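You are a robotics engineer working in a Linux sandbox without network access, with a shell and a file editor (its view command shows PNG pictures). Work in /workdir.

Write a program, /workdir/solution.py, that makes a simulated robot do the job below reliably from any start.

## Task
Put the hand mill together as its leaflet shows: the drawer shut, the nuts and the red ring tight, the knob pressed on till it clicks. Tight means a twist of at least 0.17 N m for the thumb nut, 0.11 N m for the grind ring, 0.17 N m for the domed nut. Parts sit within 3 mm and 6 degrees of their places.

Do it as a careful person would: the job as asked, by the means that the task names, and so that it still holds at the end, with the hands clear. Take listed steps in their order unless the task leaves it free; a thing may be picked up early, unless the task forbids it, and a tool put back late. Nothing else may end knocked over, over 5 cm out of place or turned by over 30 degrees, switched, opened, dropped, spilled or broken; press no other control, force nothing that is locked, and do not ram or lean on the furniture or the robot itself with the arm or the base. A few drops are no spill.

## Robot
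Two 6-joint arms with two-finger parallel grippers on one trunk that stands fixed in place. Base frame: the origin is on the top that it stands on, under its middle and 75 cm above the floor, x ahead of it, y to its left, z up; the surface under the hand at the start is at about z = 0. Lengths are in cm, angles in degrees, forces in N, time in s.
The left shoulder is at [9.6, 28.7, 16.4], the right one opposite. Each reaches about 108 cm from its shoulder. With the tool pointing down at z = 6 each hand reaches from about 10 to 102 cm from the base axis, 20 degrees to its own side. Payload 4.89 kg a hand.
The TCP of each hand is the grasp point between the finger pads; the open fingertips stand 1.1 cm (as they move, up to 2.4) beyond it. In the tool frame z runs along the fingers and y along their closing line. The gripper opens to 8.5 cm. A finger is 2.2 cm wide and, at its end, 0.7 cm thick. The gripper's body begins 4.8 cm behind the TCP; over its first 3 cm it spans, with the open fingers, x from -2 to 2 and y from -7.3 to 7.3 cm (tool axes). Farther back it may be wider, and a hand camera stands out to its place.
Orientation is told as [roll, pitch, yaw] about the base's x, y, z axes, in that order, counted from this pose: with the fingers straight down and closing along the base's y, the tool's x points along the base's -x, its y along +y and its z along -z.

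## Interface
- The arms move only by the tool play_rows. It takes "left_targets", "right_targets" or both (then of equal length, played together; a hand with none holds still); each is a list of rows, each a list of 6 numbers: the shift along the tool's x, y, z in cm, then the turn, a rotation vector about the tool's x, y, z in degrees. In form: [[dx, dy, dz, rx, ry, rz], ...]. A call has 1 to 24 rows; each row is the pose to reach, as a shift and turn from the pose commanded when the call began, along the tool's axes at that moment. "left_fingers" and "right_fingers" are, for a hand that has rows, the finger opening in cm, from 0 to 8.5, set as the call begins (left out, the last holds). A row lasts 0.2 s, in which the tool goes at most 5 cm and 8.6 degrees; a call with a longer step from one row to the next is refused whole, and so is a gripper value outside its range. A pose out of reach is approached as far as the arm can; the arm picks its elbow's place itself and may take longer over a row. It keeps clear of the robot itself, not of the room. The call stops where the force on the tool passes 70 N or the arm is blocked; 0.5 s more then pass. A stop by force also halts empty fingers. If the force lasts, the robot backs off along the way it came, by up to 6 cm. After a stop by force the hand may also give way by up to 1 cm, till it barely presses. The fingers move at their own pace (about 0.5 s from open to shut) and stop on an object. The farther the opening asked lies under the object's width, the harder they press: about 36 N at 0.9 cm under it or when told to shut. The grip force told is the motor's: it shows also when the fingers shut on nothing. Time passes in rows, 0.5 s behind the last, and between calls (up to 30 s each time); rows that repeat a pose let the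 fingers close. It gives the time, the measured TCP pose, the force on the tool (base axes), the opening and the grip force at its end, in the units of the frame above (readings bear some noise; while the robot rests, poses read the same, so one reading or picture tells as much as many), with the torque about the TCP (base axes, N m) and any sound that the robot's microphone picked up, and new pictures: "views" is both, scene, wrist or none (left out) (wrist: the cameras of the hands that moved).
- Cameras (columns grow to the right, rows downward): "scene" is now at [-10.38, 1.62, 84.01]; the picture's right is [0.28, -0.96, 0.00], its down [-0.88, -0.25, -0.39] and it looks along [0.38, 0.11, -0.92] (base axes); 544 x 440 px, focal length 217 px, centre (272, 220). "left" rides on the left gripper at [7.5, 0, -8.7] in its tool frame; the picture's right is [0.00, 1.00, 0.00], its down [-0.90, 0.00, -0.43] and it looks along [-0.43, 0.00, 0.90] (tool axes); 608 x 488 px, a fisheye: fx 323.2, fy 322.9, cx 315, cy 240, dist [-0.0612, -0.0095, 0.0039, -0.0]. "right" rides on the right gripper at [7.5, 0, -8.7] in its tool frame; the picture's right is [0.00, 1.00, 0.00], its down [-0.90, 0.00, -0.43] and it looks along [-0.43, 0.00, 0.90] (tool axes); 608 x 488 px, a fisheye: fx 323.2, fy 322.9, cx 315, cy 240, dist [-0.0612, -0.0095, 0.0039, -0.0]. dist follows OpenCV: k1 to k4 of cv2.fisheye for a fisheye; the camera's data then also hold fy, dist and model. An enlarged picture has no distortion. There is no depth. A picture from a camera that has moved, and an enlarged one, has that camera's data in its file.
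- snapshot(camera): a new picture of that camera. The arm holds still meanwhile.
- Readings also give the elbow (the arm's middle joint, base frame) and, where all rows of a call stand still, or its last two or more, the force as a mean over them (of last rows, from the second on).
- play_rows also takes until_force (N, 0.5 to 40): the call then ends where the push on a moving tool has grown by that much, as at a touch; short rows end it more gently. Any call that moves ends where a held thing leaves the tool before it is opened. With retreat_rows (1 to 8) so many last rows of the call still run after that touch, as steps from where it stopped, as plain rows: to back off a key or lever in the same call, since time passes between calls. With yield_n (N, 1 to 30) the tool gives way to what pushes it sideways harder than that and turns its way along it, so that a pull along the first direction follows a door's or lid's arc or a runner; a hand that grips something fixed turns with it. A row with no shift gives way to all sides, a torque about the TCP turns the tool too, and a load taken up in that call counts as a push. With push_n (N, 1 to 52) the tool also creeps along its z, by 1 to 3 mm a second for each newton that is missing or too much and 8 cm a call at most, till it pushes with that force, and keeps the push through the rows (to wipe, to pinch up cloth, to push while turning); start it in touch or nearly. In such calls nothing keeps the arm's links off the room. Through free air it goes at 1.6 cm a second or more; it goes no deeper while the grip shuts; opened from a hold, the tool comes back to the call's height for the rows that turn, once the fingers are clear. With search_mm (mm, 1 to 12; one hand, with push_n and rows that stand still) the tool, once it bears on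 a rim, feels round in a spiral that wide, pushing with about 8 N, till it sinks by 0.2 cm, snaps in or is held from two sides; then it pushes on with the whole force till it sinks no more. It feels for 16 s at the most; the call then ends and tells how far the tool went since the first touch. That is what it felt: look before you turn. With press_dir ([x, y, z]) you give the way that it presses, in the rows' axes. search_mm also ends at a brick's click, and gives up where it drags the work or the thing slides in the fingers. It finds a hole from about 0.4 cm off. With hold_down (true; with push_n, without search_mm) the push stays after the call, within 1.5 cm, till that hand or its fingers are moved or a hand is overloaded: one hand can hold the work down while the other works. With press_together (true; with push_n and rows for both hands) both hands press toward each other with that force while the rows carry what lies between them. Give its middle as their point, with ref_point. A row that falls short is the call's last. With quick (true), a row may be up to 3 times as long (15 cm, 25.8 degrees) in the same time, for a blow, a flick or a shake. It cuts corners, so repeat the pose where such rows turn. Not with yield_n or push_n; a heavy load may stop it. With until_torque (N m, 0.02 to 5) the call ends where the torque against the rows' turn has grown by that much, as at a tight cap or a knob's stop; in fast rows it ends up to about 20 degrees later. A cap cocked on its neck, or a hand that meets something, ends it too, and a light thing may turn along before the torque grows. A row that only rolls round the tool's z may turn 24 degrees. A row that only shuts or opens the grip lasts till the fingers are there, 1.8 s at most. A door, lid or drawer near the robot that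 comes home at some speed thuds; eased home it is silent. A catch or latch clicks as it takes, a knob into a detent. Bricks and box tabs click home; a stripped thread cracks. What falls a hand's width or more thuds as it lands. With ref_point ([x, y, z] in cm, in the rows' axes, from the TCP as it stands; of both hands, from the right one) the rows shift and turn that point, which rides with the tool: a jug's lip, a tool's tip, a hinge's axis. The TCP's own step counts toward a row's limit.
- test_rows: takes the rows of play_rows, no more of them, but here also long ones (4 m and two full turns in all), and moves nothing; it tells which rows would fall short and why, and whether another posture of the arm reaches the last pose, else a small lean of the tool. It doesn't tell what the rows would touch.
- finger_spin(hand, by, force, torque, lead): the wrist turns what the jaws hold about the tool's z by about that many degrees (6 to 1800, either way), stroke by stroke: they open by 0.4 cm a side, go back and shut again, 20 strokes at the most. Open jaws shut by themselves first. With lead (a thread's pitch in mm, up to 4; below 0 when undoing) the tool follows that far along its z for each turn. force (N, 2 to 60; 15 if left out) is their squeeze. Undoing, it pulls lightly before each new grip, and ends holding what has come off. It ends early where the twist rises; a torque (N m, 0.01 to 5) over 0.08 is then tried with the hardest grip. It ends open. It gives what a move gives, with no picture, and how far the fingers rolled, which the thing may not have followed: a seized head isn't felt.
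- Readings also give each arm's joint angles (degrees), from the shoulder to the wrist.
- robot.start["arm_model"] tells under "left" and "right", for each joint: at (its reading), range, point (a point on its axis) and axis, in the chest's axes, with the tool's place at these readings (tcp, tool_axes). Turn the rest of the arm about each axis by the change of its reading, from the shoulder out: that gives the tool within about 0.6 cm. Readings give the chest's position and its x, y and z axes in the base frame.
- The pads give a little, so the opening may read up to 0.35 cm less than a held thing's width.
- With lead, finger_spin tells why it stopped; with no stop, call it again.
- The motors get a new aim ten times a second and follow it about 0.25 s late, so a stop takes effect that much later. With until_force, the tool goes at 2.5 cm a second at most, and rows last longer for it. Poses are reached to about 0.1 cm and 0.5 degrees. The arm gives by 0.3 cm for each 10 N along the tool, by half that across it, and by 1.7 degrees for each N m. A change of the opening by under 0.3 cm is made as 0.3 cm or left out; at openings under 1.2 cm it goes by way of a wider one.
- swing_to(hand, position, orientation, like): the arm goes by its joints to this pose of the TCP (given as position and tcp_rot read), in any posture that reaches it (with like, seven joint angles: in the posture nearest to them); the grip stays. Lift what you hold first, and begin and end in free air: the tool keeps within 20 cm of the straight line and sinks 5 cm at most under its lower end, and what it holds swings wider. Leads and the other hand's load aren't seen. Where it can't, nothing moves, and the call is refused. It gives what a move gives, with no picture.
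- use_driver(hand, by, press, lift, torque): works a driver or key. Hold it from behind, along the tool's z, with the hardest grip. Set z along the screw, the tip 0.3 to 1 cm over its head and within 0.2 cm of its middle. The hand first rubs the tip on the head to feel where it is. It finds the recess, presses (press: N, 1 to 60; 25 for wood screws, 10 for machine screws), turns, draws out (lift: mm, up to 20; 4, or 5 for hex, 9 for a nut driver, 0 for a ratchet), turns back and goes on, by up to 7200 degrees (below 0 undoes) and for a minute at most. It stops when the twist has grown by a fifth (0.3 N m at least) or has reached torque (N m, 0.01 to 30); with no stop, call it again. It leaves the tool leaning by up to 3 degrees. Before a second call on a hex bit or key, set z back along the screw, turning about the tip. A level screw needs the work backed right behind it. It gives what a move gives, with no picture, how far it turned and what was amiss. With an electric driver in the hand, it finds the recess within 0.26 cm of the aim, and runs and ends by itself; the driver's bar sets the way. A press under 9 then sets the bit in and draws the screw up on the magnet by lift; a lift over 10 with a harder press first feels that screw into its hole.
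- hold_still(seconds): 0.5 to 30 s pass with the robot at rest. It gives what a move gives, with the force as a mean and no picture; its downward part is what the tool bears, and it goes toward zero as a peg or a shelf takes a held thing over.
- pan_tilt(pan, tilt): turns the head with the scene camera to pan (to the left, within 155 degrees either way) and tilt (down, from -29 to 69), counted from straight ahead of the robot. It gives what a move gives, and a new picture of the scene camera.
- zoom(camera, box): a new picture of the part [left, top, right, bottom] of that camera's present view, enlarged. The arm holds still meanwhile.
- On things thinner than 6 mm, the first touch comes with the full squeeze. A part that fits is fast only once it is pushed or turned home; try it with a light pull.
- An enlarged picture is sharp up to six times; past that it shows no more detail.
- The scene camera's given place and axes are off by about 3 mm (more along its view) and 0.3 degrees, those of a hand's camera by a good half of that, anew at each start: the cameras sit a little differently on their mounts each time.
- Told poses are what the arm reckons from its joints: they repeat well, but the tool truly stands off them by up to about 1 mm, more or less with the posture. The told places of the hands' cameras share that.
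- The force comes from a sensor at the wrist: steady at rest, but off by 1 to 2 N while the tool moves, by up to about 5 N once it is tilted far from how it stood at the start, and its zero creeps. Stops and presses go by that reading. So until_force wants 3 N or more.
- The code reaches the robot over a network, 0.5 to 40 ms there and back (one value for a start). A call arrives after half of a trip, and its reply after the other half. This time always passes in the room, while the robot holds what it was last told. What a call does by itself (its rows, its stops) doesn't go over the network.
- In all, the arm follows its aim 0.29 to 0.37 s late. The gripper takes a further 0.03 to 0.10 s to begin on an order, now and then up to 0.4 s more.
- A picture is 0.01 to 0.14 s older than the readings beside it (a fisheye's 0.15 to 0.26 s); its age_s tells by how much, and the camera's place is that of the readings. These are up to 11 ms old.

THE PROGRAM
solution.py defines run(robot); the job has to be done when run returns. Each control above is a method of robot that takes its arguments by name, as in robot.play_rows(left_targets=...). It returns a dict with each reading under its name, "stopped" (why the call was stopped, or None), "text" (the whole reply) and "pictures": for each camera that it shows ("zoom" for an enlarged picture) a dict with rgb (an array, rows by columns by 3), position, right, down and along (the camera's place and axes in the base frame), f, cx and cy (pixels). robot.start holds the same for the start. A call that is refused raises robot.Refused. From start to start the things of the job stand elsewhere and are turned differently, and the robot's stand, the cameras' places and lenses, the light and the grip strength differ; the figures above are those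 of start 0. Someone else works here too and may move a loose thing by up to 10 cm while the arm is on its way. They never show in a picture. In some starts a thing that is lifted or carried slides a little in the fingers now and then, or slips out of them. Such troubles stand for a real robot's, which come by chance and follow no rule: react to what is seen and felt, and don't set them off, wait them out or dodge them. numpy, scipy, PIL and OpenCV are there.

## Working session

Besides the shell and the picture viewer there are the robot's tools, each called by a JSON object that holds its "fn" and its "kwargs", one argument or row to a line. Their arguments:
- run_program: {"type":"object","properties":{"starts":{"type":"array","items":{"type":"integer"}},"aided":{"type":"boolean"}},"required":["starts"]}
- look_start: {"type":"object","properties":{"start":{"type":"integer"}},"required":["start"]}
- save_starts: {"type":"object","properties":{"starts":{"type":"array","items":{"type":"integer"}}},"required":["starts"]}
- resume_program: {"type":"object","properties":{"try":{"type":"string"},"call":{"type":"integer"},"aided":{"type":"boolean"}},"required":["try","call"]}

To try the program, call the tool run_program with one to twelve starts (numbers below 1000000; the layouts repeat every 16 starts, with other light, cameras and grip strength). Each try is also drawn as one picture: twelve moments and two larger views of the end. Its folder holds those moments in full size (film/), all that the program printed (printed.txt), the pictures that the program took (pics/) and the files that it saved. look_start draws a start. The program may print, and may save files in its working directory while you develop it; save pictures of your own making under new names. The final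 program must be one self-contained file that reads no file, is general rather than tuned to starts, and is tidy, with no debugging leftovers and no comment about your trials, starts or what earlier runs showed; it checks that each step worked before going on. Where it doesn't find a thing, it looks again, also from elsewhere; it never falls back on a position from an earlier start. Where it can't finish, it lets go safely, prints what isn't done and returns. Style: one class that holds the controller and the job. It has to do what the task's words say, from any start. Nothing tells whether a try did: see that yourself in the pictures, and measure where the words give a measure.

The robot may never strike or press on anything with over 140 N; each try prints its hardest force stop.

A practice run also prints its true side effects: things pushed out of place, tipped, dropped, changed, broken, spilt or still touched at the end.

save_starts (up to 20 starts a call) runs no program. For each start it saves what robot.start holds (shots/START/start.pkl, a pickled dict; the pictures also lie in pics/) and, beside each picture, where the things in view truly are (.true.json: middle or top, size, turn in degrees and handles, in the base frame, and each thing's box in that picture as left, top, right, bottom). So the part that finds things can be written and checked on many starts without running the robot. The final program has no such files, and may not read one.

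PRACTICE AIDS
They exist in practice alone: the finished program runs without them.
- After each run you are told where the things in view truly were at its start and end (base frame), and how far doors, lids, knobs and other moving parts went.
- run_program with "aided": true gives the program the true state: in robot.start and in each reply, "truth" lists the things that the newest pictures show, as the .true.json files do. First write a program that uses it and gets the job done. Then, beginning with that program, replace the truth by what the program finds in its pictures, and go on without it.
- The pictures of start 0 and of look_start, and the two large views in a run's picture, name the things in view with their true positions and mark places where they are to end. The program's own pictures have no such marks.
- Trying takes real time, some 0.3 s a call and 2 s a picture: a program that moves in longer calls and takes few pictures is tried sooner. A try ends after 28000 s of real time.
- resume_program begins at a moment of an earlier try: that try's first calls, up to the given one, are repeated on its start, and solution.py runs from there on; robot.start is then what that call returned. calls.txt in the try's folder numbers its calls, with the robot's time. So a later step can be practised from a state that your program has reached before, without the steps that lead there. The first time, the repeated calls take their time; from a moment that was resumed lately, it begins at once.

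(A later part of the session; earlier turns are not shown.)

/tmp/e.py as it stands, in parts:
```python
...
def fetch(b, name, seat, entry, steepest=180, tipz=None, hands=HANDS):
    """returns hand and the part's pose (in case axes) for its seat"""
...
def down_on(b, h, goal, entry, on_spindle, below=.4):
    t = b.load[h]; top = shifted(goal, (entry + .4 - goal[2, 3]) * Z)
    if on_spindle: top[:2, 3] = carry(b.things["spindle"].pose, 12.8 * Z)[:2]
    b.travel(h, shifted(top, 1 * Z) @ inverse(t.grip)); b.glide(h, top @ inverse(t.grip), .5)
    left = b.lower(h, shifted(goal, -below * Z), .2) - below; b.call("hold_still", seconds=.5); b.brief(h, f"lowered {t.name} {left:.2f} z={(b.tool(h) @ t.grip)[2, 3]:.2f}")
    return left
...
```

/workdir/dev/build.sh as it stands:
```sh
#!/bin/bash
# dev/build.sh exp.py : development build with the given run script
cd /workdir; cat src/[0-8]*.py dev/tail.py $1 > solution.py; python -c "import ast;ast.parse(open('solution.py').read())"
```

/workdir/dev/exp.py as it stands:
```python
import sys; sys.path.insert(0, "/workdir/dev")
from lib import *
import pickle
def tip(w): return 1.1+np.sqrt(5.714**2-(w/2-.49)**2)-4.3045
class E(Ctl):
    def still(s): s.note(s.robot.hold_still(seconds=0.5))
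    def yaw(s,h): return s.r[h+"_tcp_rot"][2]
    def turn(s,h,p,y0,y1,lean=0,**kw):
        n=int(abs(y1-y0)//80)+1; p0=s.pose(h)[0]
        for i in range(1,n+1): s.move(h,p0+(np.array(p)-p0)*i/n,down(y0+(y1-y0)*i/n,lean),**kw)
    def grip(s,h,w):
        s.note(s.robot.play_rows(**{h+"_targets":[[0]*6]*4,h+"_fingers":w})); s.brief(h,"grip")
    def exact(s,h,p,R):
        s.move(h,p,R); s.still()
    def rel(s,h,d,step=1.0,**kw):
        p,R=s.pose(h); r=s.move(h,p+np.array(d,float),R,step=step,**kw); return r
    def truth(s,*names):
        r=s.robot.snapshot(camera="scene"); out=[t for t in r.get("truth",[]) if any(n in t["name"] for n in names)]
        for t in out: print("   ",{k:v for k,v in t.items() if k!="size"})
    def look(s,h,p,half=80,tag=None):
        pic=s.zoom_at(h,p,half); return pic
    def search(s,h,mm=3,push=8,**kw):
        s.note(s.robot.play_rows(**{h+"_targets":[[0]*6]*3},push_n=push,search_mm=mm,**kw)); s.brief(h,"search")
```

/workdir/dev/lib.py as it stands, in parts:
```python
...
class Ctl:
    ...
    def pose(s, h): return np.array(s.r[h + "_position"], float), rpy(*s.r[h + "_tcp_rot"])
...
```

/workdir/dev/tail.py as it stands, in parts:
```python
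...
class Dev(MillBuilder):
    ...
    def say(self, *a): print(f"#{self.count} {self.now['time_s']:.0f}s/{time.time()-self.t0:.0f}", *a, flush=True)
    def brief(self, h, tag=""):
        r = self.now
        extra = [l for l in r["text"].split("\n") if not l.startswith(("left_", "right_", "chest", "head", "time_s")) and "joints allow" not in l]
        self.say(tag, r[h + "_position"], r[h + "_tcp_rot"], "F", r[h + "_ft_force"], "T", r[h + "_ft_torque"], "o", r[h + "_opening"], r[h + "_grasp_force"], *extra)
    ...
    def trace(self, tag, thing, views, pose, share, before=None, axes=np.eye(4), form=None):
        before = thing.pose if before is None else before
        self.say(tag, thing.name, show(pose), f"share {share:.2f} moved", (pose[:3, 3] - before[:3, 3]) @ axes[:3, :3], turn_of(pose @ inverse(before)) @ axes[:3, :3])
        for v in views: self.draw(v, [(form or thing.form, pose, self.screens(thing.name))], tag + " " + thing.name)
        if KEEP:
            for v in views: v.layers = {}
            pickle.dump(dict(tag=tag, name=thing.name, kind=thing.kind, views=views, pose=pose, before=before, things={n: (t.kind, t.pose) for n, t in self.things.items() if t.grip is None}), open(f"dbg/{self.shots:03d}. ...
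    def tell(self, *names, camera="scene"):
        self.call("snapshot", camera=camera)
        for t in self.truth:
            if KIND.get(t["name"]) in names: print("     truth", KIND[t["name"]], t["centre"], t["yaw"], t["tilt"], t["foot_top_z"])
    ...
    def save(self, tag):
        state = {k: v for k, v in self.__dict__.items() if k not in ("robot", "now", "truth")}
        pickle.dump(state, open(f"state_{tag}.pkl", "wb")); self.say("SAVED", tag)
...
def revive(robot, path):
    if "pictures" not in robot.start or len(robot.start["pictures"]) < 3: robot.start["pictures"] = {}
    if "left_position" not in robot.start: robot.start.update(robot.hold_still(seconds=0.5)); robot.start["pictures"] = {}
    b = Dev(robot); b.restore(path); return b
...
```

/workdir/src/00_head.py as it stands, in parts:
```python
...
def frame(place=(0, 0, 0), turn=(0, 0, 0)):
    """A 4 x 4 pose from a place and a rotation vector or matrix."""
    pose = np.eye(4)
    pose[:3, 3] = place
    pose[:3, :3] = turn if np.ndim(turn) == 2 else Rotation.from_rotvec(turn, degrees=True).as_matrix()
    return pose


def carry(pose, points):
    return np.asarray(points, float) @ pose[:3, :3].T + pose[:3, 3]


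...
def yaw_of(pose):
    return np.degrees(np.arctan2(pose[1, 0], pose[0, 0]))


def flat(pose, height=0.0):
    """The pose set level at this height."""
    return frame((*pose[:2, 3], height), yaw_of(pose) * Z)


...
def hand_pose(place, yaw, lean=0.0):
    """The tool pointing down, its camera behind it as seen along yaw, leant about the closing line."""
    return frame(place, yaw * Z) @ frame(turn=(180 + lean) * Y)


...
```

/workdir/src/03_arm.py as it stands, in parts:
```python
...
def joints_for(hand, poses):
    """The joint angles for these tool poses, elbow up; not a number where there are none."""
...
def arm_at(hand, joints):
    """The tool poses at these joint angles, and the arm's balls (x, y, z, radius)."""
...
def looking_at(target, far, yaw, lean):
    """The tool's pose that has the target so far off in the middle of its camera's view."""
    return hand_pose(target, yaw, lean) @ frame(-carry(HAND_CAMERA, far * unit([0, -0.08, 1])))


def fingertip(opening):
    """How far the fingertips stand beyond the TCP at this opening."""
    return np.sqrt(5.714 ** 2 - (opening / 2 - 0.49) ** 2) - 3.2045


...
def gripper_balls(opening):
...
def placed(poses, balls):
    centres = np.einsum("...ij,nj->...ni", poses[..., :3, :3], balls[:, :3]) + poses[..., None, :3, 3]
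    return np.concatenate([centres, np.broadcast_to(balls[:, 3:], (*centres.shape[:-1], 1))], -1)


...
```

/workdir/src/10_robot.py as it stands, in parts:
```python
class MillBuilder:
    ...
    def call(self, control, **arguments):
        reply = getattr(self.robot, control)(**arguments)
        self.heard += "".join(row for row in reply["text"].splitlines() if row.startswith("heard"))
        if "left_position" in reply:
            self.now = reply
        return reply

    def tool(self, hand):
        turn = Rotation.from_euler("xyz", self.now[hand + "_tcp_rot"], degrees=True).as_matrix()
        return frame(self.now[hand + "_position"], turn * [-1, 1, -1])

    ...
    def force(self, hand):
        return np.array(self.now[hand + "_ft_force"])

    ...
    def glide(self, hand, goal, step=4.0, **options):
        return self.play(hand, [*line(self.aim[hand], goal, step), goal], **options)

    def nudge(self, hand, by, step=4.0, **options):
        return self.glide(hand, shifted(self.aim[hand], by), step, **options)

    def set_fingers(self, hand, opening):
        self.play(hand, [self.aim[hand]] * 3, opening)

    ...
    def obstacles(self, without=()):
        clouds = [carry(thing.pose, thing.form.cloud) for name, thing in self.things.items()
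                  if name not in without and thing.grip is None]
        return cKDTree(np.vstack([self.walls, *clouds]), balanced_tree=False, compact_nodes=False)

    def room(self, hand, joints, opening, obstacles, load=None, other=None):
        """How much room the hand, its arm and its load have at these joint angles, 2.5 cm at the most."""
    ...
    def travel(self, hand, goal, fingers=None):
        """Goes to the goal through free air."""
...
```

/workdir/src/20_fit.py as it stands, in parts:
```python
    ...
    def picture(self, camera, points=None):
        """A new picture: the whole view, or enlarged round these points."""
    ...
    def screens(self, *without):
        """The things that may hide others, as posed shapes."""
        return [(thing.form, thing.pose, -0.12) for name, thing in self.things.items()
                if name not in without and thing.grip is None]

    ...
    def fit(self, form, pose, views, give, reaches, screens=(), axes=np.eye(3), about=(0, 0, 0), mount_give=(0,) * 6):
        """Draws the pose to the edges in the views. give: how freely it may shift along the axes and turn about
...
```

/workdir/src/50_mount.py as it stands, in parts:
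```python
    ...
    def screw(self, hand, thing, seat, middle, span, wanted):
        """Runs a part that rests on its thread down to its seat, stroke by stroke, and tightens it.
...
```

```bash
cd /workdir
cat > dev/e4.py <<'E'
def run(robot):
    b = revive(robot, "023_start0/state_domeon.pkl"); h, g = "left", "right"
    C = b.things["case"].pose; K = b.things["crank"].pose; t = b.things["dome"]; t.pose = flat(t.pose, 17.6)
    b.things["crank"].pose = K @ frame(.4 * Z, 11 * Y) @ frame(-.4 * Z)
    obs = b.obstacles(["dome"]); best = []
    for lean in (45, 60, 75, 90, -45, -60, -75, -90):
        hold = hand_pose(carry(K, (7.6, 0, 0)), yaw_of(K) + (0 if lean > 0 else 180), lean) @ frame((0, 0, 1.0 - fingertip(2.6)))
        j = joints_for(g, [hold]); r = b.room(g, j, 2.6, obs)[0]
        if r > -5:
            balls = np.vstack([placed(hold, gripper_balls(2.6)), arm_at(g, j[0])[1]])
            sw = b.room(h, joints_for(h, [hand_pose(carry(t.pose, 3 * Z), y) for y in range(0, 360, 20)]), 3.2, obs, None, balls)
            print(lean, j.round(), round(r, 2), sw.round(1)); best.append((min(r, .4) + (sw > .1).sum(), lean, hold))
    _, lean, hold = max(best, key=lambda q: q[0]); b.say("lean", lean)
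    b.travel(h, hand_pose(carry(t.pose, 4 * Z), -90 - 30))
    b.travel(g, hold @ frame(-5 * Z), 2.6); b.glide(g, hold, 1, until_force=8); b.brief(g, "cage"); b.tell("crank", "dome", camera=g); b.save("cage")
    print(b.screw(h, t, 17.1, -90, 160, .25)); b.brief(g); b.nudge(h, 5 * Z); b.glide(g, hold @ frame(-5 * Z)); b.tell("crank", "dome", "case", camera=g)
    t.pose[2, 3] = 17.1; b.things["crank"].pose = K; b.save("dome")
E
cat dev/common.py dev/e4.py > /tmp/e.py; dev/build.sh /tmp/e.py
```

```text
(no output)
```

{"fn": "resume_program", "kwargs": {
  "try": "023_start0",
  "call": 576,
  "aided": true
}}

```text
start 0: the program ran to its end; ended at 1190 s after 52 calls; force stops 0; side effects: none; picture: runs/024_start0/film.png
truly, at the start (base frame, cm): mill case middle [32.0, 9.6, 6.9], turned -90.0 degrees; grounds drawer middle [14.9, 19.7, 1.9], turned 104.0 degrees; mill spindle middle [40.3, -19.5, 6.8], turned -90.0 degrees; cone burr middle [47.2, 18.5, 0.9], turned -140.0 degrees; ring burr middle [37.9, 22.3, 0.9], turned 6.0 degrees; bean hopper middle [17.6, 33.6, 2.1], turned 178.0 degrees; bearing bridge middle [30.9, 36.1, 0.9], turned 14.0 degrees; mill spring middle [33.9, -5.8, 2.0], turned 103.0 degrees; mill crank middle [46.4, -14.7, 1.1], turned 82.0 degrees; thumb nut middle [43.5, 3.4, 0.7], turned 156.0 degrees; grind ring middle [21.1, -12.1, 0.7], turned -67.0 degrees; domed nut middle [51.6, -1.8, 0.9], turned 15.0 degrees; crank knob middle [28.8, -26.1, 1.5], turned 108.0 degrees; dispenser tap leaflet middle [64.2, -50.0, 13.3], turned -90.0 degrees; hand mill leaflet middle [64.2, 13.0, 13.3], turned -90.0 degrees; pizza box lid flap middle [38.5, 58.5, 0.2], turned to 0.0 degrees (shut 90.0, open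 0.0)
truly, at the end (base frame, cm): mill case middle [32.5, 9.6, 6.9], turned -92.0 degrees; grounds drawer middle [31.2, 9.6, 2.9], turned -92.0 degrees; mill spindle middle [32.5, 9.6, 11.8], turned -101.0 degrees; cone burr middle [32.5, 9.6, 7.5], turned 174.0 degrees; ring burr middle [32.6, 9.6, 7.5], turned 17.0 degrees; bean hopper middle [32.6, 9.6, 9.7], turned 166.0 degrees; bearing bridge middle [32.5, 9.6, 12.7], turned 88.0 degrees; mill spring middle [32.6, 9.6, 14.7], turned 104.0 degrees; spring collar middle [32.6, 9.5, 15.7], turned -124.0 degrees; mill crank middle [32.2, 5.9, 17.3], turned -96.0 degrees; thumb nut middle [32.3, 4.3, 13.3], turned 49.0 degrees; thumb nut middle [32.7, 14.9, 13.3], turned -26.0 degrees; grind ring middle [32.5, 9.6, 13.4], turned -39.0 degrees; domed nut middle [32.6, 9.5, 17.9], turned 5.0 degrees; crank knob middle [28.8, -26.1, 1.5], turned 108.0 degrees; mill parts board middle [34.8, -11.5, 1.1], turned -90.0 degrees
truly, parts that move: pizza box lid flap turns from 90 (shut) to 0 (open) degrees: 0 at the start, 0 to 0 on the way, 0 at the end
.5, -0.4] T [0.12, -0.08, -0.14] o 2.6 0.1
     truth crank [32.4, 5.9, 16.7] -92.0 11 [14.7, 18.7]
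     truth dome [32.5, 9.6, 18.5] 14.0 0 [17.6, 19.3]
#580 1072s/79 SAVED cage
#582 1079s/85 stroke 160 [32.45, 9.72, 20.62] [-0.3, 0.1, -170.2] F [2.7, 0.3, -1.2] T [0.15, -0.1, 0.03] o 2.36 35.1
#584 1085s/93 stroke 320 [32.5, 9.7, 20.54] [-0.2, 0.0, -170.2] F [3.1, 0.6, -0.8] T [0.04, -0.1, 0.01] o 2.32 35.9
#586 1091s/99 stroke 480 [32.46, 9.69, 20.54] [-0.1, 0.1, -170.1] F [3.4, 1.3, -0.6] T [0.03, -0.19, 0.01] o 2.39 36.0
#589 1098s/106 stroke 640 [32.47, 9.74, 20.45] [0.0, 0.1, -169.9] F [3.1, 0.3, -0.7] T [0.24, -0.07, 0.02] o 2.36 35.7
#591 1103s/113 stroke 800 [32.48, 9.7, 20.43] [-0.2, 0.0, -169.7] F [3.2, 1.0, -1.1] T [0.03, -0.03, 0.01] o 2.32 35.8
#594 1110s/118 stroke 960 [32.47, 9.72, 20.37] [-0.3, 0.1, -169.9] F [3.3, 0.5, -0.8] T [0.07, -0.02, 0.02] o 2.39 35.7
#596 1116s/125 stroke 1120 [32.42, 9.7, 20.34] [-0.2, 0.2, -170.0] F [3.2, 1.4, -0.4] T [-0.06, -0.03, 0.0] o 2.36 35.2
#599 1123s/131 stroke 1280 [32.5, 9.71, 20.23] [0.0, 0.2, -169.8] F [3.2, 0.8, -0.8] T [0.19, 0.0, 0.03] o 2.32 36.1
#601 1130s/140 stroke 1441 [32.45, 9.67, 20.28] [-0.1, 0.1, -169.7] F [3.4, 0.7, 0.0] T [0.05, -0.11, 0.02] o 2.39 35.6
#604 1141s/153 stroke 1601 [32.47, 9.68, 20.18] [-0.2, 0.0, -169.5] F [4.1, 1.0, -1.0] T [0.03, -0.12, 0.03] o 2.39 36.2
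#606 1150s/164 stroke 1761 [32.5, 9.69, 20.15] [-0.2, 0.0, -169.7] F [3.9, 1.0, -0.5] T [0.03, -0.14, 0.01] o 2.32 36.0
#608 1159s/175 stroke 1921 [32.42, 9.7, 20.19] [0.1, 0.0, -169.7] F [3.4, 0.3, -0.9] T [0.1, 0.04, 0.02] o 2.39 35.8
#610 1168s/185 stroke 2081 [32.49, 9.68, 20.14] [-0.1, 0.1, -169.3] F [3.8, 1.4, -1.2] T [0.02, -0.15, 0.02] o 2.39 35.9
  STOP 612 play_rows stopped in row 12 (left hand): the torque grew by the amount asked; the commanded pose is now the measured one
#612 1175s/191 stroke 2149 [32.43, 9.69, 20.15] [0.1, 0.1, -77.7] F [0.7, 0.4, -1.0] T [-0.02, 0.04, 0.0] o 2.32 36.0 stopped in row 12 (left hand): the torque grew by the amount asked; the commanded pose is now the measured one
#624 1186s/207 felt [0.1  0.12 0.06 0.12 0.15 0.18 0.2  0.23 0.24 0.26] -0.01
(np.float64(5.969926648081881), 0.26)
#625 1188s/208  [32.22, 0.92, 16.9] [-0.1, -59.7, 88.4] F [-0.1, 0.0, -0.5] T [0.09, -0.05, -0.07] o 2.6 0.1
     truth case [32.5, 9.6, 6.9] -92.0 0 [0.0, 13.7]
     truth crank [32.2, 5.9, 17.3] -96.0 1 [16.1, 18.4]
     truth dome [32.6, 9.5, 17.9] 5.0 1 [17.0, 18.7]
#628 1190s/211 SAVED dome
```

```bash
cd /workdir; cat runs/024_start0/printed.txt | cut -c1-170 | head -32
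```

```text
45 [[ 24.  -3. 139. 159.  50. 124.]] 0.51 [-0.7  0.2  1.2 -1.6 -4.  -3.7 -1.2 -9.   0.2  0.1  0.8  1.3  0.6  0.   0.1  0.7  1.1 -0.3]
60 [[ 17.   5. 147. 180.  35. 124.]] 0.5 [ 1.3  1.3  1.3  1.3 -0.3 -0.2  1.3 -9.   1.3  1.3  1.3  1.3  1.3  1.3  1.4  1.3  1.3  1.3]
75 [[ 12.  24. 149. 215.  20. 134.]] -0.91 [ 1.3  1.3  1.3  1.3  1.3  1.4  1.3 -9.   1.3  1.3  1.3  1.3  1.3  1.3  1.4  1.3  1.3  1.3]
-45 [[ 24.  -3. 139. 159.  50. -56.]] 0.51 [ 1.1  1.3  1.3  1.3  0.   0.1  1.3 -9.   1.3  1.3  1.3  1.3  1.3  1.3  1.4  1.3  1.3  1.3]
-60 [[ 17.   5. 147. 180.  35. -56.]] 0.5 [ 1.3  1.3  1.3  1.3  1.3  1.4  1.3 -9.   1.3  1.3  1.3  1.3  1.3  1.3  1.4  1.3  1.3  1.3]
-75 [[ 12.  24. 149. 215.  20. -46.]] -0.91 [ 1.3  1.3  1.3  1.3  1.3  1.4  1.3 -9.   1.3  1.3  1.3  1.3  1.3  1.3  1.4  1.3  1.3  1.3]
#576 1060s/74 lean -60
#579 1072s/78 cage [32.24, 0.93, 16.93] [-0.1, -59.7, 88.4] F [-0.5, -0.5, -0.4] T [0.12, -0.08, -0.14] o 2.6 0.1
     truth crank [32.4, 5.9, 16.7] -92.0 11 [14.7, 18.7]
     truth dome [32.5, 9.6, 18.5] 14.0 0 [17.6, 19.3]
#580 1072s/79 SAVED cage
#582 1079s/85 stroke 160 [32.45, 9.72, 20.62] [-0.3, 0.1, -170.2] F [2.7, 0.3, -1.2] T [0.15, -0.1, 0.03] o 2.36 35.1
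#584 1085s/93 stroke 320 [32.5, 9.7, 20.54] [-0.2, 0.0, -170.2] F [3.1, 0.6, -0.8] T [0.04, -0.1, 0.01] o 2.32 35.9
#586 1091s/99 stroke 480 [32.46, 9.69, 20.54] [-0.1, 0.1, -170.1] F [3.4, 1.3, -0.6] T [0.03, -0.19, 0.01] o 2.39 36.0
#589 1098s/106 stroke 640 [32.47, 9.74, 20.45] [0.0, 0.1, -169.9] F [3.1, 0.3, -0.7] T [0.24, -0.07, 0.02] o 2.36 35.7
#591 1103s/113 stroke 800 [32.48, 9.7, 20.43] [-0.2, 0.0, -169.7] F [3.2, 1.0, -1.1] T [0.03, -0.03, 0.01] o 2.32 35.8
#594 1110s/118 stroke 960 [32.47, 9.72, 20.37] [-0.3, 0.1, -169.9] F [3.3, 0.5, -0.8] T [0.07, -0.02, 0.02] o 2.39 35.7
#596 1116s/125 stroke 1120 [32.42, 9.7, 20.34] [-0.2, 0.2, -170.0] F [3.2, 1.4, -0.4] T [-0.06, -0.03, 0.0] o 2.36 35.2
#599 1123s/131 stroke 1280 [32.5, 9.71, 20.23] [0.0, 0.2, -169.8] F [3.2, 0.8, -0.8] T [0.19, 0.0, 0.03] o 2.32 36.1
#601 1130s/140 stroke 1441 [32.45, 9.67, 20.28] [-0.1, 0.1, -169.7] F [3.4, 0.7, 0.0] T [0.05, -0.11, 0.02] o 2.39 35.6
#604 1141s/153 stroke 1601 [32.47, 9.68, 20.18] [-0.2, 0.0, -169.5] F [4.1, 1.0, -1.0] T [0.03, -0.12, 0.03] o 2.39 36.2
#606 1150s/164 stroke 1761 [32.5, 9.69, 20.15] [-0.2, 0.0, -169.7] F [3.9, 1.0, -0.5] T [0.03, -0.14, 0.01] o 2.32 36.0
#608 1159s/175 stroke 1921 [32.42, 9.7, 20.19] [0.1, 0.0, -169.7] F [3.4, 0.3, -0.9] T [0.1, 0.04, 0.02] o 2.39 35.8
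#610 1168s/185 stroke 2081 [32.49, 9.68, 20.14] [-0.1, 0.1, -169.3] F [3.8, 1.4, -1.2] T [0.02, -0.15, 0.02] o 2.39 35.9
  STOP 612 play_rows stopped in row 12 (left hand): the torque grew by the amount asked; the commanded pose is now the measured one
#612 1175s/191 stroke 2149 [32.43, 9.69, 20.15] [0.1, 0.1, -77.7] F [0.7, 0.4, -1.0] T [-0.02, 0.04, 0.0] o 2.32 36.0 stopped in row 12 (left hand): the torque grew by th
#624 1186s/207 felt [0.1  0.12 0.06 0.12 0.15 0.18 0.2  0.23 0.24 0.26] -0.01
(np.float64(5.969926648081881), 0.26)
#625 1188s/208  [32.22, 0.92, 16.9] [-0.1, -59.7, 88.4] F [-0.1, 0.0, -0.5] T [0.09, -0.05, -0.07] o 2.6 0.1
     truth case [32.5, 9.6, 6.9] -92.0 0 [0.0, 13.7]
     truth crank [32.2, 5.9, 17.3] -96.0 1 [16.1, 18.4]
     truth dome [32.6, 9.5, 17.9] 5.0 1 [17.0, 18.7]
```

```bash
cd /workdir
cat > dev/e4.py <<'E'
def run(robot):
    b = revive(robot, "024_start0/state_dome.pkl"); C = b.things["case"].pose
    k = b.things["crank"]; k.pose = C @ frame(16.15 * Z, -4 * Z); t = b.things["knob"]
    h, goal = fetch(b, "knob", frame((0, 0, 17), -4 * Z) @ frame(7.5 * X), 18.4, 0)
    v = b.picture(h, carry(k.pose, k.form.corners))
    pose, share = b.fit(k.form, k.pose, [v], (.05, .05, .05, .3, .5, 5), (.6, .3, .2, .1, .06), b.screens("crank")); b.trace("crank", k, [v], pose, share); k.pose = pose
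    goal[:2, 3] = carry(pose, (7.5, 0, 2))[:2]
    down_on(b, h, goal, 18.4, 0); b.tell("knob", "crank", camera=h); b.save("knobon")
    for k in range(14):
        b.nudge(h, -.12 * Z); b.brief(h); b.tell("knob", "case", camera=h)
        if b.force(h)[2] > 38: break
    b.nudge(h, 1.5 * Z, .1, until_force=b.force(h)[2] + 6); b.brief(h);  b.tell("knob", "case", "crank", camera=h)
E
cat dev/common.py dev/e4.py > /tmp/e.py; dev/build.sh /tmp/e.py
```

```text
(no output)
```

{"fn": "resume_program", "kwargs": {
  "try": "024_start0",
  "call": 628,
  "aided": true
}}

```text
start 0: the program ran to its end; ended at 1252 s after 54 calls; force stops 0; side effects: mill knob is still touched; picture: runs/025_start0/film.png
truly, at the start (base frame, cm): mill case middle [32.0, 9.6, 6.9], turned -90.0 degrees; grounds drawer middle [14.9, 19.7, 1.9], turned 104.0 degrees; mill spindle middle [40.3, -19.5, 6.8], turned -90.0 degrees; cone burr middle [47.2, 18.5, 0.9], turned -140.0 degrees; ring burr middle [37.9, 22.3, 0.9], turned 6.0 degrees; bean hopper middle [17.6, 33.6, 2.1], turned 178.0 degrees; bearing bridge middle [30.9, 36.1, 0.9], turned 14.0 degrees; mill spring middle [33.9, -5.8, 2.0], turned 103.0 degrees; mill crank middle [46.4, -14.7, 1.1], turned 82.0 degrees; thumb nut middle [43.5, 3.4, 0.7], turned 156.0 degrees; grind ring middle [21.1, -12.1, 0.7], turned -67.0 degrees; domed nut middle [51.6, -1.8, 0.9], turned 15.0 degrees; crank knob middle [28.8, -26.1, 1.5], turned 108.0 degrees; dispenser tap leaflet middle [64.2, -50.0, 13.3], turned -90.0 degrees; hand mill leaflet middle [64.2, 13.0, 13.3], turned -90.0 degrees; pizza box lid flap middle [38.5, 58.5, 0.2], turned to 0.0 degrees (shut 90.0, open 0.0)
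truly, at the end (base frame, cm): mill case middle [32.5, 9.6, 6.9], turned -92.0 degrees; grounds drawer middle [31.2, 9.6, 2.9], turned -92.0 degrees; cone burr middle [32.6, 9.6, 7.5], turned -178.0 degrees; ring burr middle [32.6, 9.6, 7.5], turned 17.0 degrees; bean hopper middle [32.6, 9.6, 9.7], turned 166.0 degrees; bearing bridge middle [32.5, 9.6, 12.7], turned 88.0 degrees; spring collar middle [32.5, 9.6, 15.7], turned -124.0 degrees; mill crank middle [32.1, 5.9, 17.1], turned -94.0 degrees; thumb nut middle [32.3, 4.3, 13.3], turned 49.0 degrees; thumb nut middle [32.7, 14.9, 13.3], turned -25.0 degrees; grind ring middle [32.5, 9.6, 13.4], turned -39.0 degrees; domed nut middle [32.4, 9.6, 17.9], turned 13.0 degrees; crank knob middle [31.8, 2.0, 18.2], turned 128.0 degrees; mill parts board middle [34.8, -11.5, 1.1], turned -90.0 degrees; hand mill leaflet middle [64.2, 13.0, 13.3], turned -90.0 degrees
truly, parts that move: pizza box lid flap turns from 90 (shut) to 0 (open) degrees: 0 at the start, 0 to 0 on the way, 0 at the end
#661 1238s/150  [31.77, 2.0, 19.51] [-0.2, -0.3, -50.8] F [-0.9, -3.7, 5.4] T [0.01, -0.07, 0.02] o 2.75 36.0
     truth case [32.5, 9.6, 6.9] -92.0 0 [0.0, 13.7]
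     truth knob [31.7, 2.0, 17.9] 129.0 0 [16.4, 19.4]
#663 1239s/152  [31.77, 2.0, 19.44] [-0.2, -0.3, -50.8] F [-0.6, -3.5, 5.8] T [0.02, -0.03, 0.02] o 2.75 35.8
     truth case [32.5, 9.6, 6.9] -92.0 0 [0.0, 13.7]
     truth knob [31.7, 2.0, 17.8] 129.0 0 [16.3, 19.3]
#665 1240s/154  [31.84, 1.95, 19.35] [-0.2, -0.3, -50.8] F [-0.6, -3.4, 6.4] T [0.0, -0.03, 0.01] o 2.75 35.8
     truth case [32.5, 9.6, 6.9] -92.0 0 [0.0, 13.7]
     truth knob [31.8, 1.9, 17.7] 129.0 0 [16.2, 19.2]
#667 1241s/157  [31.81, 1.94, 19.27] [-0.2, -0.3, -50.8] F [-0.6, -3.3, 7.2] T [-0.04, -0.02, 0.01] o 2.75 36.3
     truth case [32.5, 9.6, 6.9] -92.0 0 [0.0, 13.7]
     truth knob [31.8, 1.9, 17.6] 129.0 1 [16.1, 19.2]
#669 1242s/160  [31.85, 1.89, 19.18] [0.0, -0.2, -51.1] F [-0.7, -3.4, 8.2] T [-0.03, -0.01, 0.04] o 2.75 35.4
     truth case [32.5, 9.6, 6.9] -92.0 0 [0.0, 13.7]
     truth knob [31.8, 1.9, 17.5] 128.0 2 [16.0, 19.1]
#671 1243s/162  [31.79, 1.9, 19.13] [0.0, -0.4, -51.2] F [-0.4, -5.9, 9.8] T [-0.01, -0.01, 0.0] o 2.75 36.5
     truth case [32.5, 9.6, 6.9] -92.0 0 [0.0, 13.7]
     truth knob [31.7, 1.9, 17.5] 128.0 2 [15.9, 19.1]
#673 1244s/164  [31.78, 1.88, 19.09] [0.0, -0.4, -51.2] F [-0.5, -5.8, 10.0] T [-0.01, -0.01, 0.01] o 2.75 35.8
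     truth case [32.5, 9.6, 6.9] -92.0 0 [0.0, 13.7]
     truth knob [31.7, 1.9, 17.5] 128.0 3 [15.9, 19.1]
#675 1246s/167  [31.79, 1.86, 18.96] [0.0, -0.4, -51.2] F [-1.0, -5.6, 11.1] T [-0.08, -0.04, 0.02] o 2.75 35.7
     truth case [32.5, 9.6, 6.9] -92.0 0 [0.0, 13.7]
     truth knob [31.7, 1.9, 17.4] 128.0 4 [15.8, 19.0]
  NOTE 677 heard: snap
#677 1247s/169  [31.84, 1.79, 18.81] [-0.1, -0.4, -51.2] F [-1.3, -6.6, 11.7] T [-0.03, -0.03, 0.04] o 2.75 35.6 heard: snap
     truth case [32.5, 9.6, 6.9] -92.0 0 [0.0, 13.7]
     truth knob [31.8, 1.8, 17.3] 128.0 8 [15.6, 19.1]
#679 1248s/172  [31.81, 1.79, 18.78] [-0.1, -0.5, -51.2] F [-1.3, -8.5, 12.8] T [0.01, -0.03, 0.03] o 2.75 35.4
     truth case [32.5, 9.6, 6.9] -92.0 0 [0.0, 13.7]
     truth knob [31.8, 1.8, 17.3] 128.0 8 [15.5, 19.1]
#681 1252s/178  [31.81, 2.03, 19.66] [-0.3, -0.2, -51.2] F [-0.6, 0.4, -2.2] T [-0.23, 0.1, 0.01] o 2.75 35.7
     truth case [32.5, 9.6, 6.9] -92.0 0 [0.0, 13.7]
     truth crank [32.1, 5.9, 17.1] -94.0 4 [15.8, 18.5]
     truth knob [31.8, 2.0, 18.2] 128.0 4 [16.6, 19.8]
```

```bash
cd /workdir; cat runs/025_start0/printed.txt | cut -c1-150 | head -42
```

```text
#633 1202s/121 inspect knob [28.87 -26.12 0.13 y108.0 t0.0] share 0.51 moved [ 0.07 -0.02  0.13] [ 0.03 -0.03 -0.  ]
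#633 1202s/122 plan knob left lean 0 cost 0.0 [28.87 -26.12 3.14 y108.0 t180.0] [31.72 2.30 20.21 y129.6 t179.9]
#637 1214s/127 last look knob [28.84 -26.13 0.00 y108.0 t0.0] share 0.55 moved [-0.03 -0.01  0.  ] [-0.  0. -0.]
#643 1222s/130 in hand knob [28.79 -26.17 6.55 y-72.0 t0.2] share 0.43 moved [-0.01 -0.   -0.02] [-0.    0.02 -0.  ]
#643 1222s/130 held [28.81, -26.15, 9.69] [0.0, 0.2, -72.0] F [-0.4, 0.3, -0.2] T [-0.03, -0.05, -0.02] o 2.75 36.0
#645 1225s/132 mill case [32.43 9.74 0.11 y-92.0 t0.1] share 0.87 moved [ 0.03 -0.05  0.03] [ 0.   -0.   -0.58]
#645 1225s/132 tip spindle [32.43 9.72 5.44 y-32.0 t0.8] share 0.00 moved [0. 0. 0.] [0. 0. 0.]
#646 1225s/132 in hand knob [31.70 2.30 23.56 y-50.7 t0.4] share 0.50 moved [ 0.04 -0.01 -0.02] [0.   0.04 0.  ]
#647 1225s/133 crank crank [32.51 9.59 16.30 y-96.0 t0.1] share 0.61 moved [ 0.06 -0.13  0.05] [ 0.02 -0.02 -0.03]
#651 1233s/138 lowered knob -0.33 z=16.76 [31.82, 2.05, 19.9] [-0.2, -0.1, -50.8] F [-0.8, -0.4, 1.0] T [-0.02, -0.09, 0.01] o 2.75 35.3
     truth crank [32.2, 5.9, 17.1] -96.0 3 [15.8, 18.5]
     truth knob [31.8, 2.0, 18.3] 129.0 0 [16.8, 19.8]
#652 1233s/138 SAVED knobon
#653 1234s/140  [31.79, 2.11, 19.82] [-0.2, -0.2, -50.8] F [-0.6, -0.7, 1.9] T [-0.06, -0.05, -0.01] o 2.75 36.1
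     truth case [32.5, 9.6, 6.9] -92.0 0 [0.0, 13.7]
     truth knob [31.7, 2.1, 18.2] 129.0 0 [16.7, 19.7]
#655 1235s/142  [31.78, 2.06, 19.69] [-0.2, -0.2, -50.8] F [-0.8, -1.5, 2.7] T [-0.02, -0.07, 0.01] o 2.75 36.0
     truth case [32.5, 9.6, 6.9] -92.0 0 [0.0, 13.7]
     truth knob [31.7, 2.1, 18.1] 129.0 0 [16.6, 19.6]
#657 1236s/144  [31.79, 2.01, 19.62] [-0.2, -0.2, -50.8] F [-0.6, -1.5, 3.0] T [0.0, -0.03, 0.03] o 2.75 35.5
     truth case [32.5, 9.6, 6.9] -92.0 0 [0.0, 13.7]
     truth knob [31.7, 2.0, 18.0] 129.0 0 [16.5, 19.5]
#659 1237s/147  [31.77, 2.02, 19.58] [-0.2, -0.3, -50.8] F [-0.5, -2.8, 3.6] T [-0.02, -0.01, 0.02] o 2.75 35.7
     truth case [32.5, 9.6, 6.9] -92.0 0 [0.0, 13.7]
     truth knob [31.7, 2.0, 18.0] 129.0 0 [16.4, 19.5]
#661 1238s/150  [31.77, 2.0, 19.51] [-0.2, -0.3, -50.8] F [-0.9, -3.7, 5.4] T [0.01, -0.07, 0.02] o 2.75 36.0
     truth case [32.5, 9.6, 6.9] -92.0 0 [0.0, 13.7]
     truth knob [31.7, 2.0, 17.9] 129.0 0 [16.4, 19.4]
#663 1239s/152  [31.77, 2.0, 19.44] [-0.2, -0.3, -50.8] F [-0.6, -3.5, 5.8] T [0.02, -0.03, 0.02] o 2.75 35.8
     truth case [32.5, 9.6, 6.9] -92.0 0 [0.0, 13.7]
     truth knob [31.7, 2.0, 17.8] 129.0 0 [16.3, 19.3]
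#665 1240s/154  [31.84, 1.95, 19.35] [-0.2, -0.3, -50.8] F [-0.6, -3.4, 6.4] T [0.0, -0.03, 0.01] o 2.75 35.8
     truth case [32.5, 9.6, 6.9] -92.0 0 [0.0, 13.7]
     truth knob [31.8, 1.9, 17.7] 129.0 0 [16.2, 19.2]
#667 1241s/157  [31.81, 1.94, 19.27] [-0.2, -0.3, -50.8] F [-0.6, -3.3, 7.2] T [-0.04, -0.02, 0.01] o 2.75 36.3
     truth case [32.5, 9.6, 6.9] -92.0 0 [0.0, 13.7]
     truth knob [31.8, 1.9, 17.6] 129.0 1 [16.1, 19.2]
#669 1242s/160  [31.85, 1.89, 19.18] [0.0, -0.2, -51.1] F [-0.7, -3.4, 8.2] T [-0.03, -0.01, 0.04] o 2.75 35.4
     truth case [32.5, 9.6, 6.9] -92.0 0 [0.0, 13.7]
     truth knob [31.8, 1.9, 17.5] 128.0 2 [16.0, 19.1]
#671 1243s/162  [31.79, 1.9, 19.13] [0.0, -0.4, -51.2] F [-0.4, -5.9, 9.8] T [-0.01, -0.01, 0.0] o 2.75 36.5
     truth case [32.5, 9.6, 6.9] -92.0 0 [0.0, 13.7]
```

```bash
cd /workdir
cat > dev/e4.py <<'E'
def run(robot):
    b = revive(robot, "025_start0/state_knobon.pkl"); h = "left"; b.aim[h] = b.tool(h); names = ("knob", "crank", "spindle", "dome", "collar", "spring")
    b.set_fingers(h, 4); b.call("hold_still", seconds=3); b.tell(*names)
    b.set_fingers(h, 0)
    for k in range(5):
        b.nudge(h, .15 * Z); b.brief(h); b.tell("knob", "crank", camera=h)
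    b.set_fingers(h, 4); b.nudge(h, 6 * Z); b.call("hold_still", seconds=10); b.tell(*names)
    b.travel(h, looking_at(carry(b.things["case"].pose, (3, 0, 16)), 22, 180, -50), 8.5)
    b.picture(h, carry(b.things["case"].pose, [(-2, 0, 12), (9, 0, 21)])); b.tell(*names, camera=h)
E
cat dev/common.py dev/e4.py > /tmp/e.py; dev/build.sh /tmp/e.py
```

```text
(no output)
```

{"fn": "resume_program", "kwargs": {
  "try": "025_start0",
  "call": 682,
  "aided": true
}}

```text
start 0: the program ran to its end; ended at 1282 s after 21 calls; force stops 0; side effects: none; picture: runs/026_start0/film.png
truly, at the start (base frame, cm): mill case middle [32.0, 9.6, 6.9], turned -90.0 degrees; grounds drawer middle [14.9, 19.7, 1.9], turned 104.0 degrees; mill spindle middle [40.3, -19.5, 6.8], turned -90.0 degrees; cone burr middle [47.2, 18.5, 0.9], turned -140.0 degrees; ring burr middle [37.9, 22.3, 0.9], turned 6.0 degrees; bean hopper middle [17.6, 33.6, 2.1], turned 178.0 degrees; bearing bridge middle [30.9, 36.1, 0.9], turned 14.0 degrees; mill spring middle [33.9, -5.8, 2.0], turned 103.0 degrees; mill crank middle [46.4, -14.7, 1.1], turned 82.0 degrees; thumb nut middle [43.5, 3.4, 0.7], turned 156.0 degrees; grind ring middle [21.1, -12.1, 0.7], turned -67.0 degrees; domed nut middle [51.6, -1.8, 0.9], turned 15.0 degrees; crank knob middle [28.8, -26.1, 1.5], turned 108.0 degrees; dispenser tap leaflet middle [64.2, -50.0, 13.3], turned -90.0 degrees; hand mill leaflet middle [64.2, 13.0, 13.3], turned -90.0 degrees; pizza box lid flap middle [38.5, 58.5, 0.2], turned to 0.0 degrees (shut 90.0, open 0.0)
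truly, at the end (base frame, cm): mill case middle [32.5, 9.6, 6.9], turned -92.0 degrees; grounds drawer middle [31.2, 9.6, 2.9], turned -92.0 degrees; mill spindle middle [32.5, 9.6, 11.8], turned -95.0 degrees; ring burr middle [32.6, 9.6, 7.5], turned 17.0 degrees; bean hopper middle [32.6, 9.6, 9.7], turned 166.0 degrees; bearing bridge middle [32.5, 9.6, 12.7], turned 88.0 degrees; mill spring middle [32.5, 9.6, 14.7], turned 104.0 degrees; spring collar middle [32.5, 9.5, 15.7], turned -124.0 degrees; mill crank middle [32.1, 5.9, 17.2], turned -96.0 degrees; thumb nut middle [32.3, 4.3, 13.3], turned 49.0 degrees; thumb nut middle [32.7, 14.9, 13.3], turned -25.0 degrees; grind ring middle [32.5, 9.6, 13.4], turned -39.0 degrees; domed nut middle [32.5, 9.5, 17.9], turned 11.0 degrees; crank knob middle [31.7, 2.0, 18.4], turned 127.0 degrees; hand mill leaflet middle [64.2, 13.0, 13.3], turned -90.0 degrees; mill parts board middle [34.8, -11.5, 1.1], turned -90.0 degrees
truly, parts that move: pizza box lid flap turns from 90 (shut) to 0 (open) degrees: 0 at the start, 0 to 0 on the way, 0 at the end
     truth spindle [32.5, 9.6, 11.8] -94.0 1 [5.4, 18.2]
     truth spring [32.5, 9.6, 14.7] 104.0 0 [14.1, 15.3]
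     truth collar [32.5, 9.6, 15.7] -124.0 0 [15.3, 16.2]
     truth crank [32.2, 5.8, 17.2] -94.0 2 [15.9, 18.5]
     truth dome [32.5, 9.5, 17.9] 13.0 1 [17.0, 18.7]
     truth knob [31.9, 2.0, 18.3] 128.0 2 [16.7, 19.8]
#657 1259s/50  [31.79, 2.08, 19.77] [0.0, 0.0, -51.1] F [-0.9, 1.3, -2.7] T [-0.13, -0.1, -0.01] o 2.75 36.1
     truth crank [32.2, 5.8, 17.2] -95.0 2 [16.0, 18.5]
     truth knob [31.9, 2.0, 18.3] 128.0 2 [16.8, 19.9]
#659 1260s/52  [31.78, 2.11, 19.91] [-0.1, 0.0, -51.1] F [-0.4, 2.0, -3.1] T [-0.15, 0.05, 0.02] o 2.75 35.1
     truth crank [32.2, 5.8, 17.3] -95.0 2 [16.1, 18.5]
     truth knob [31.9, 2.0, 18.5] 128.0 2 [16.9, 20.0]
#661 1261s/54  [31.78, 2.12, 20.02] [0.0, 0.0, -51.1] F [-0.8, 1.4, -2.8] T [-0.14, 0.0, 0.01] o 2.75 36.0
     truth crank [32.2, 5.8, 17.4] -95.0 2 [16.2, 18.6]
     truth knob [31.8, 2.0, 18.6] 128.0 2 [17.0, 20.1]
#663 1262s/57  [31.78, 2.1, 20.26] [0.0, 0.0, -51.1] F [-0.6, 1.5, -3.3] T [-0.05, 0.03, 0.02] o 2.75 35.9
     truth crank [32.2, 5.8, 17.6] -95.0 2 [16.5, 18.8]
     truth knob [31.9, 2.0, 18.8] 128.0 2 [17.3, 20.4]
#665 1263s/59  [31.77, 2.12, 20.41] [0.0, 0.0, -51.1] F [-0.3, 1.1, -2.9] T [-0.08, 0.09, 0.02] o 2.75 35.7
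     truth crank [32.2, 5.8, 17.8] -94.0 2 [16.6, 19.0]
     truth knob [31.9, 2.0, 18.9] 128.0 2 [17.4, 20.5]
     truth spindle [32.5, 9.6, 11.8] -95.0 0 [5.4, 18.2]
     truth spring [32.5, 9.6, 14.7] 104.0 0 [14.1, 15.3]
     truth collar [32.5, 9.5, 15.7] -124.0 0 [15.3, 16.2]
     truth crank [32.1, 5.9, 17.2] -96.0 1 [16.0, 18.4]
     truth dome [32.5, 9.5, 17.9] 11.0 0 [17.0, 18.7]
     truth knob [31.7, 2.0, 18.4] 127.0 1 [16.8, 19.9]
     truth spindle [32.5, 9.6, 11.8] -95.0 0 [5.4, 18.2]
     truth spring [32.5, 9.6, 14.7] 104.0 0 [14.1, 15.3]
     truth collar [32.5, 9.5, 15.7] -124.0 0 [15.3, 16.2]
     truth crank [32.1, 5.9, 17.2] -96.0 1 [16.0, 18.4]
     truth dome [32.5, 9.5, 17.9] 11.0 0 [17.0, 18.7]
     truth knob [31.7, 2.0, 18.4] 127.0 1 [16.8, 19.9]
```

```bash
cd /workdir; cat runs/026_start0/printed.txt | cut -c1-150 | head -14; ls runs/026_start0/pics | tail
```

```text
     truth spindle [32.5, 9.6, 11.8] -94.0 1 [5.4, 18.2]
     truth spring [32.5, 9.6, 14.7] 104.0 0 [14.1, 15.3]
     truth collar [32.5, 9.6, 15.7] -124.0 0 [15.3, 16.2]
     truth crank [32.2, 5.8, 17.2] -94.0 2 [15.9, 18.5]
     truth dome [32.5, 9.5, 17.9] 13.0 1 [17.0, 18.7]
     truth knob [31.9, 2.0, 18.3] 128.0 2 [16.7, 19.8]
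#657 1259s/50  [31.79, 2.08, 19.77] [0.0, 0.0, -51.1] F [-0.9, 1.3, -2.7] T [-0.13, -0.1, -0.01] o 2.75 36.1
     truth crank [32.2, 5.8, 17.2] -95.0 2 [16.0, 18.5]
     truth knob [31.9, 2.0, 18.3] 128.0 2 [16.8, 19.9]
#659 1260s/52  [31.78, 2.11, 19.91] [-0.1, 0.0, -51.1] F [-0.4, 2.0, -3.1] T [-0.15, 0.05, 0.02] o 2.75 35.1
     truth crank [32.2, 5.8, 17.3] -95.0 2 [16.1, 18.5]
     truth knob [31.9, 2.0, 18.5] 128.0 2 [16.9, 20.0]
#661 1261s/54  [31.78, 2.12, 20.02] [0.0, 0.0, -51.1] F [-0.8, 1.4, -2.8] T [-0.14, 0.0, 0.01] o 2.75 36.0
     truth crank [32.2, 5.8, 17.4] -95.0 2 [16.2, 18.6]
768_left.json
768_left.png
770_left.json
770_left.png
774_scene.json
774_scene.png
776_zoom.json
776_zoom.png
777_left.json
777_left.png
```

View /workdir/runs/026_start0/pics/776_zoom.png

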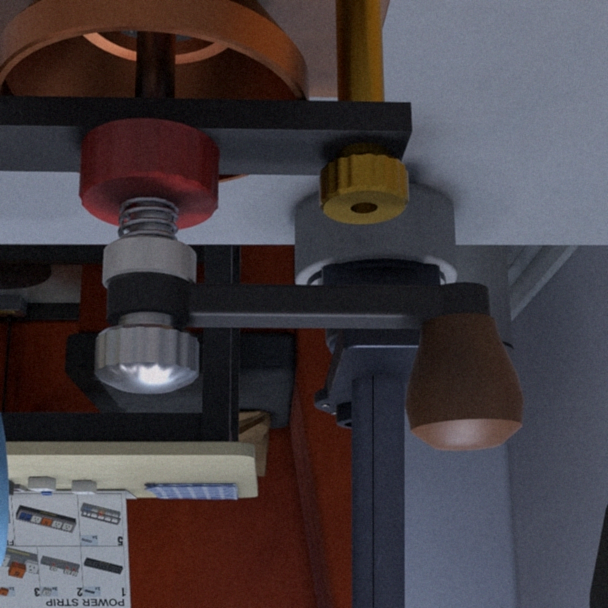

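```bash
cd /workdir; cat dev/sheet.py; sed -n 1,40p dev/lib.py; ls runs/003_start0 runs/003_start0/pics runs/004_start8/pics; cat runs/003_start0/solution.py | head -40
```

```text
import cv2, numpy as np
def sheet(ims, names, path, cols=4, w=420, gain=1.0, ratio=.8):
    out=[]
    for im,n in zip(ims,names):
        im=np.clip(im.astype(float)*gain,0,255).astype(np.uint8)
        h=int(w*ratio)
        s=min(w/im.shape[1],h/im.shape[0])
        r=cv2.resize(im,None,fx=s,fy=s,interpolation=cv2.INTER_AREA if s<1 else cv2.INTER_CUBIC)[:h,:w]
        t=np.zeros((h,w,3),np.uint8); t[:r.shape[0],:r.shape[1]]=r[:,:,::-1]
        cv2.putText(t,str(n),(4,16),0,0.55,(0,255,255),1,cv2.LINE_AA); out.append(t)
    while len(out)%cols: out.append(np.zeros_like(out[0]))
    cv2.imwrite(path,np.vstack([np.hstack(out[i:i+cols]) for i in range(0,len(out),cols)]))
def rectify(pic, origin, ex, ey, xr, yr, ppc=100, grid=0.5, gain=1.0):
    """picture resampled on the plane origin + x ex + y ey, y up, with a grid"""
    from lib import project
    xs=np.arange(xr[0],xr[1],1/ppc); ys=np.arange(yr[1],yr[0],-1/ppc)
    P=np.asarray(origin)+xs[None,:,None]*np.asarray(ex)+ys[:,None,None]*np.asarray(ey)
    uv=project(pic,P).astype(np.float32)
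    im=cv2.remap(pic['rgb'],uv[...,0]-.5,uv[...,1]-.5,cv2.INTER_CUBIC)
    im=(255*np.clip(im/255.*gain,0,1)**.75).astype(np.uint8)
    o=im.copy()
    if grid:
        for x in np.arange(np.ceil(xr[0]/grid),xr[1]/grid)*grid:
            u=int(round((x-xr[0])*ppc)); cv2.line(o,(u,0),(u,len(ys)),(0,255,0) if abs(x-round(x))<1e-6 else (0,160,255),1)
        for y in np.arange(np.ceil(yr[0]/grid),yr[1]/grid)*grid:
            v=int(round((yr[1]-y)*ppc)); cv2.line(o,(0,v),(len(xs),v),(0,255,0) if abs(y-round(y))<1e-6 else (0,160,255),1)
        im=cv2.addWeighted(im,.65,o,.35,0)
    return im
import numpy as np, cv2, json, time
from scipy.spatial.transform import Rotation as Rot
R0 = np.diag([-1.0, 1.0, -1.0])
def rpy(r, p, y): return Rot.from_euler("xyz", [r, p, y], degrees=True).as_matrix() @ R0
def to_rpy(R): return Rot.from_matrix(R @ R0).as_euler("xyz", degrees=True)
def down(yaw, lean=0.0): return rpy(0, lean, yaw)
class Ctl:
    def __init__(s, robot):
        s.robot = robot; s.r = robot.start; s.T = {}
        s.note(s.r)
    def note(s, r):
        if "left_position" in r: s.r = r
        for t in r.get("truth", []):
            s.T[(t["name"], tuple(t["centre"]))] = t
        return r
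    def pose(s, h): return np.array(s.r[h + "_position"], float), rpy(*s.r[h + "_tcp_rot"])
    def rows(s, h, p, R, step=4.0, turn=7.5, n=None):
        p0, Q = s.pose(h)
        d = Q.T @ (np.asarray(p, float) - p0); w = Rot.from_matrix(Q.T @ R).as_rotvec(degrees=True)
        n = n or int(max(1, np.ceil(np.linalg.norm(d) / step), np.ceil(np.linalg.norm(w) / turn)))
        return [list(map(float, np.r_[d, w] * (i + 1) / n)) for i in range(n)]
    def move(s, h, p, R=None, fingers=None, step=4.0, turn=7.5, **kw):
        R = s.pose(h)[1] if R is None else R
        while True:
            rows = s.rows(h, p, R, step, turn)
            a = {h + "_targets": rows[:24]}
            if fingers is not None: a[h + "_fingers"] = fingers
            r = s.note(s.robot.play_rows(**a, **kw))
            if len(rows) <= 24 or r["stopped"]: break
        if r["stopped"]: print("STOP", h, r["stopped"])
        return r
    def brief(s, h, tag=""):
        r = s.r
        extra = [l for l in r["text"].split("\n") if not l.startswith(("left_", "right_", "chest", "head", "time_s"))]
        print(tag, "t", r["time_s"], h, r[h + "_position"], r[h + "_tcp_rot"], "F", r[h + "_ft_force"], "T", r[h + "_ft_torque"], "o", r[h + "_opening"], r[h + "_grasp_force"], extra)
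    def zoom_at(s, h, point, half=50):
        cam = s.cam(h)
        u, v = project(cam, np.array([point], float))[0]
        u = min(max(u, half * 1.25), 608 - half * 1.25); v = min(max(v, half), 488 - half)
        r = s.note(s.robot.zoom(camera=h, box=[int(u - half * 1.245), int(v - half), int(u + half * 1.245), int(v + half)]))
runs/003_start0:
calls.txt
film
film.png
pics
printed.txt
solution.py
truth.json

runs/003_start0/pics:
000_left.json
000_left.png
000_right.json
000_right.png
000_scene.json
000_scene.png
001_scene.json
001_scene.png
002_zoom.json
002_zoom.png
003_zoom.json
003_zoom.png

runs/004_start8/pics:
000_left.json
000_left.png
000_right.json
000_right.png
000_scene.json
000_scene.png
001_scene.json
001_scene.png
005_left.json
005_left.png
009_scene.json
009_scene.png
010_zoom.json
010_zoom.png
011_zoom.json
011_zoom.png
import numpy as np, cv2, json
def run(robot):
    T = {}
    def note(r):
        for t in r.get("truth", []):
            T[(t["name"], tuple(t["centre"]))] = t
    note(robot.start)
    r = robot.pan_tilt(pan=0, tilt=66); note(r)
    for box in ([150,140,280,280],[260,140,390,280]):
        r = robot.zoom(camera="scene", box=box); note(r)
    json.dump(list(T.values()), open("truth.json", "w"))
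```

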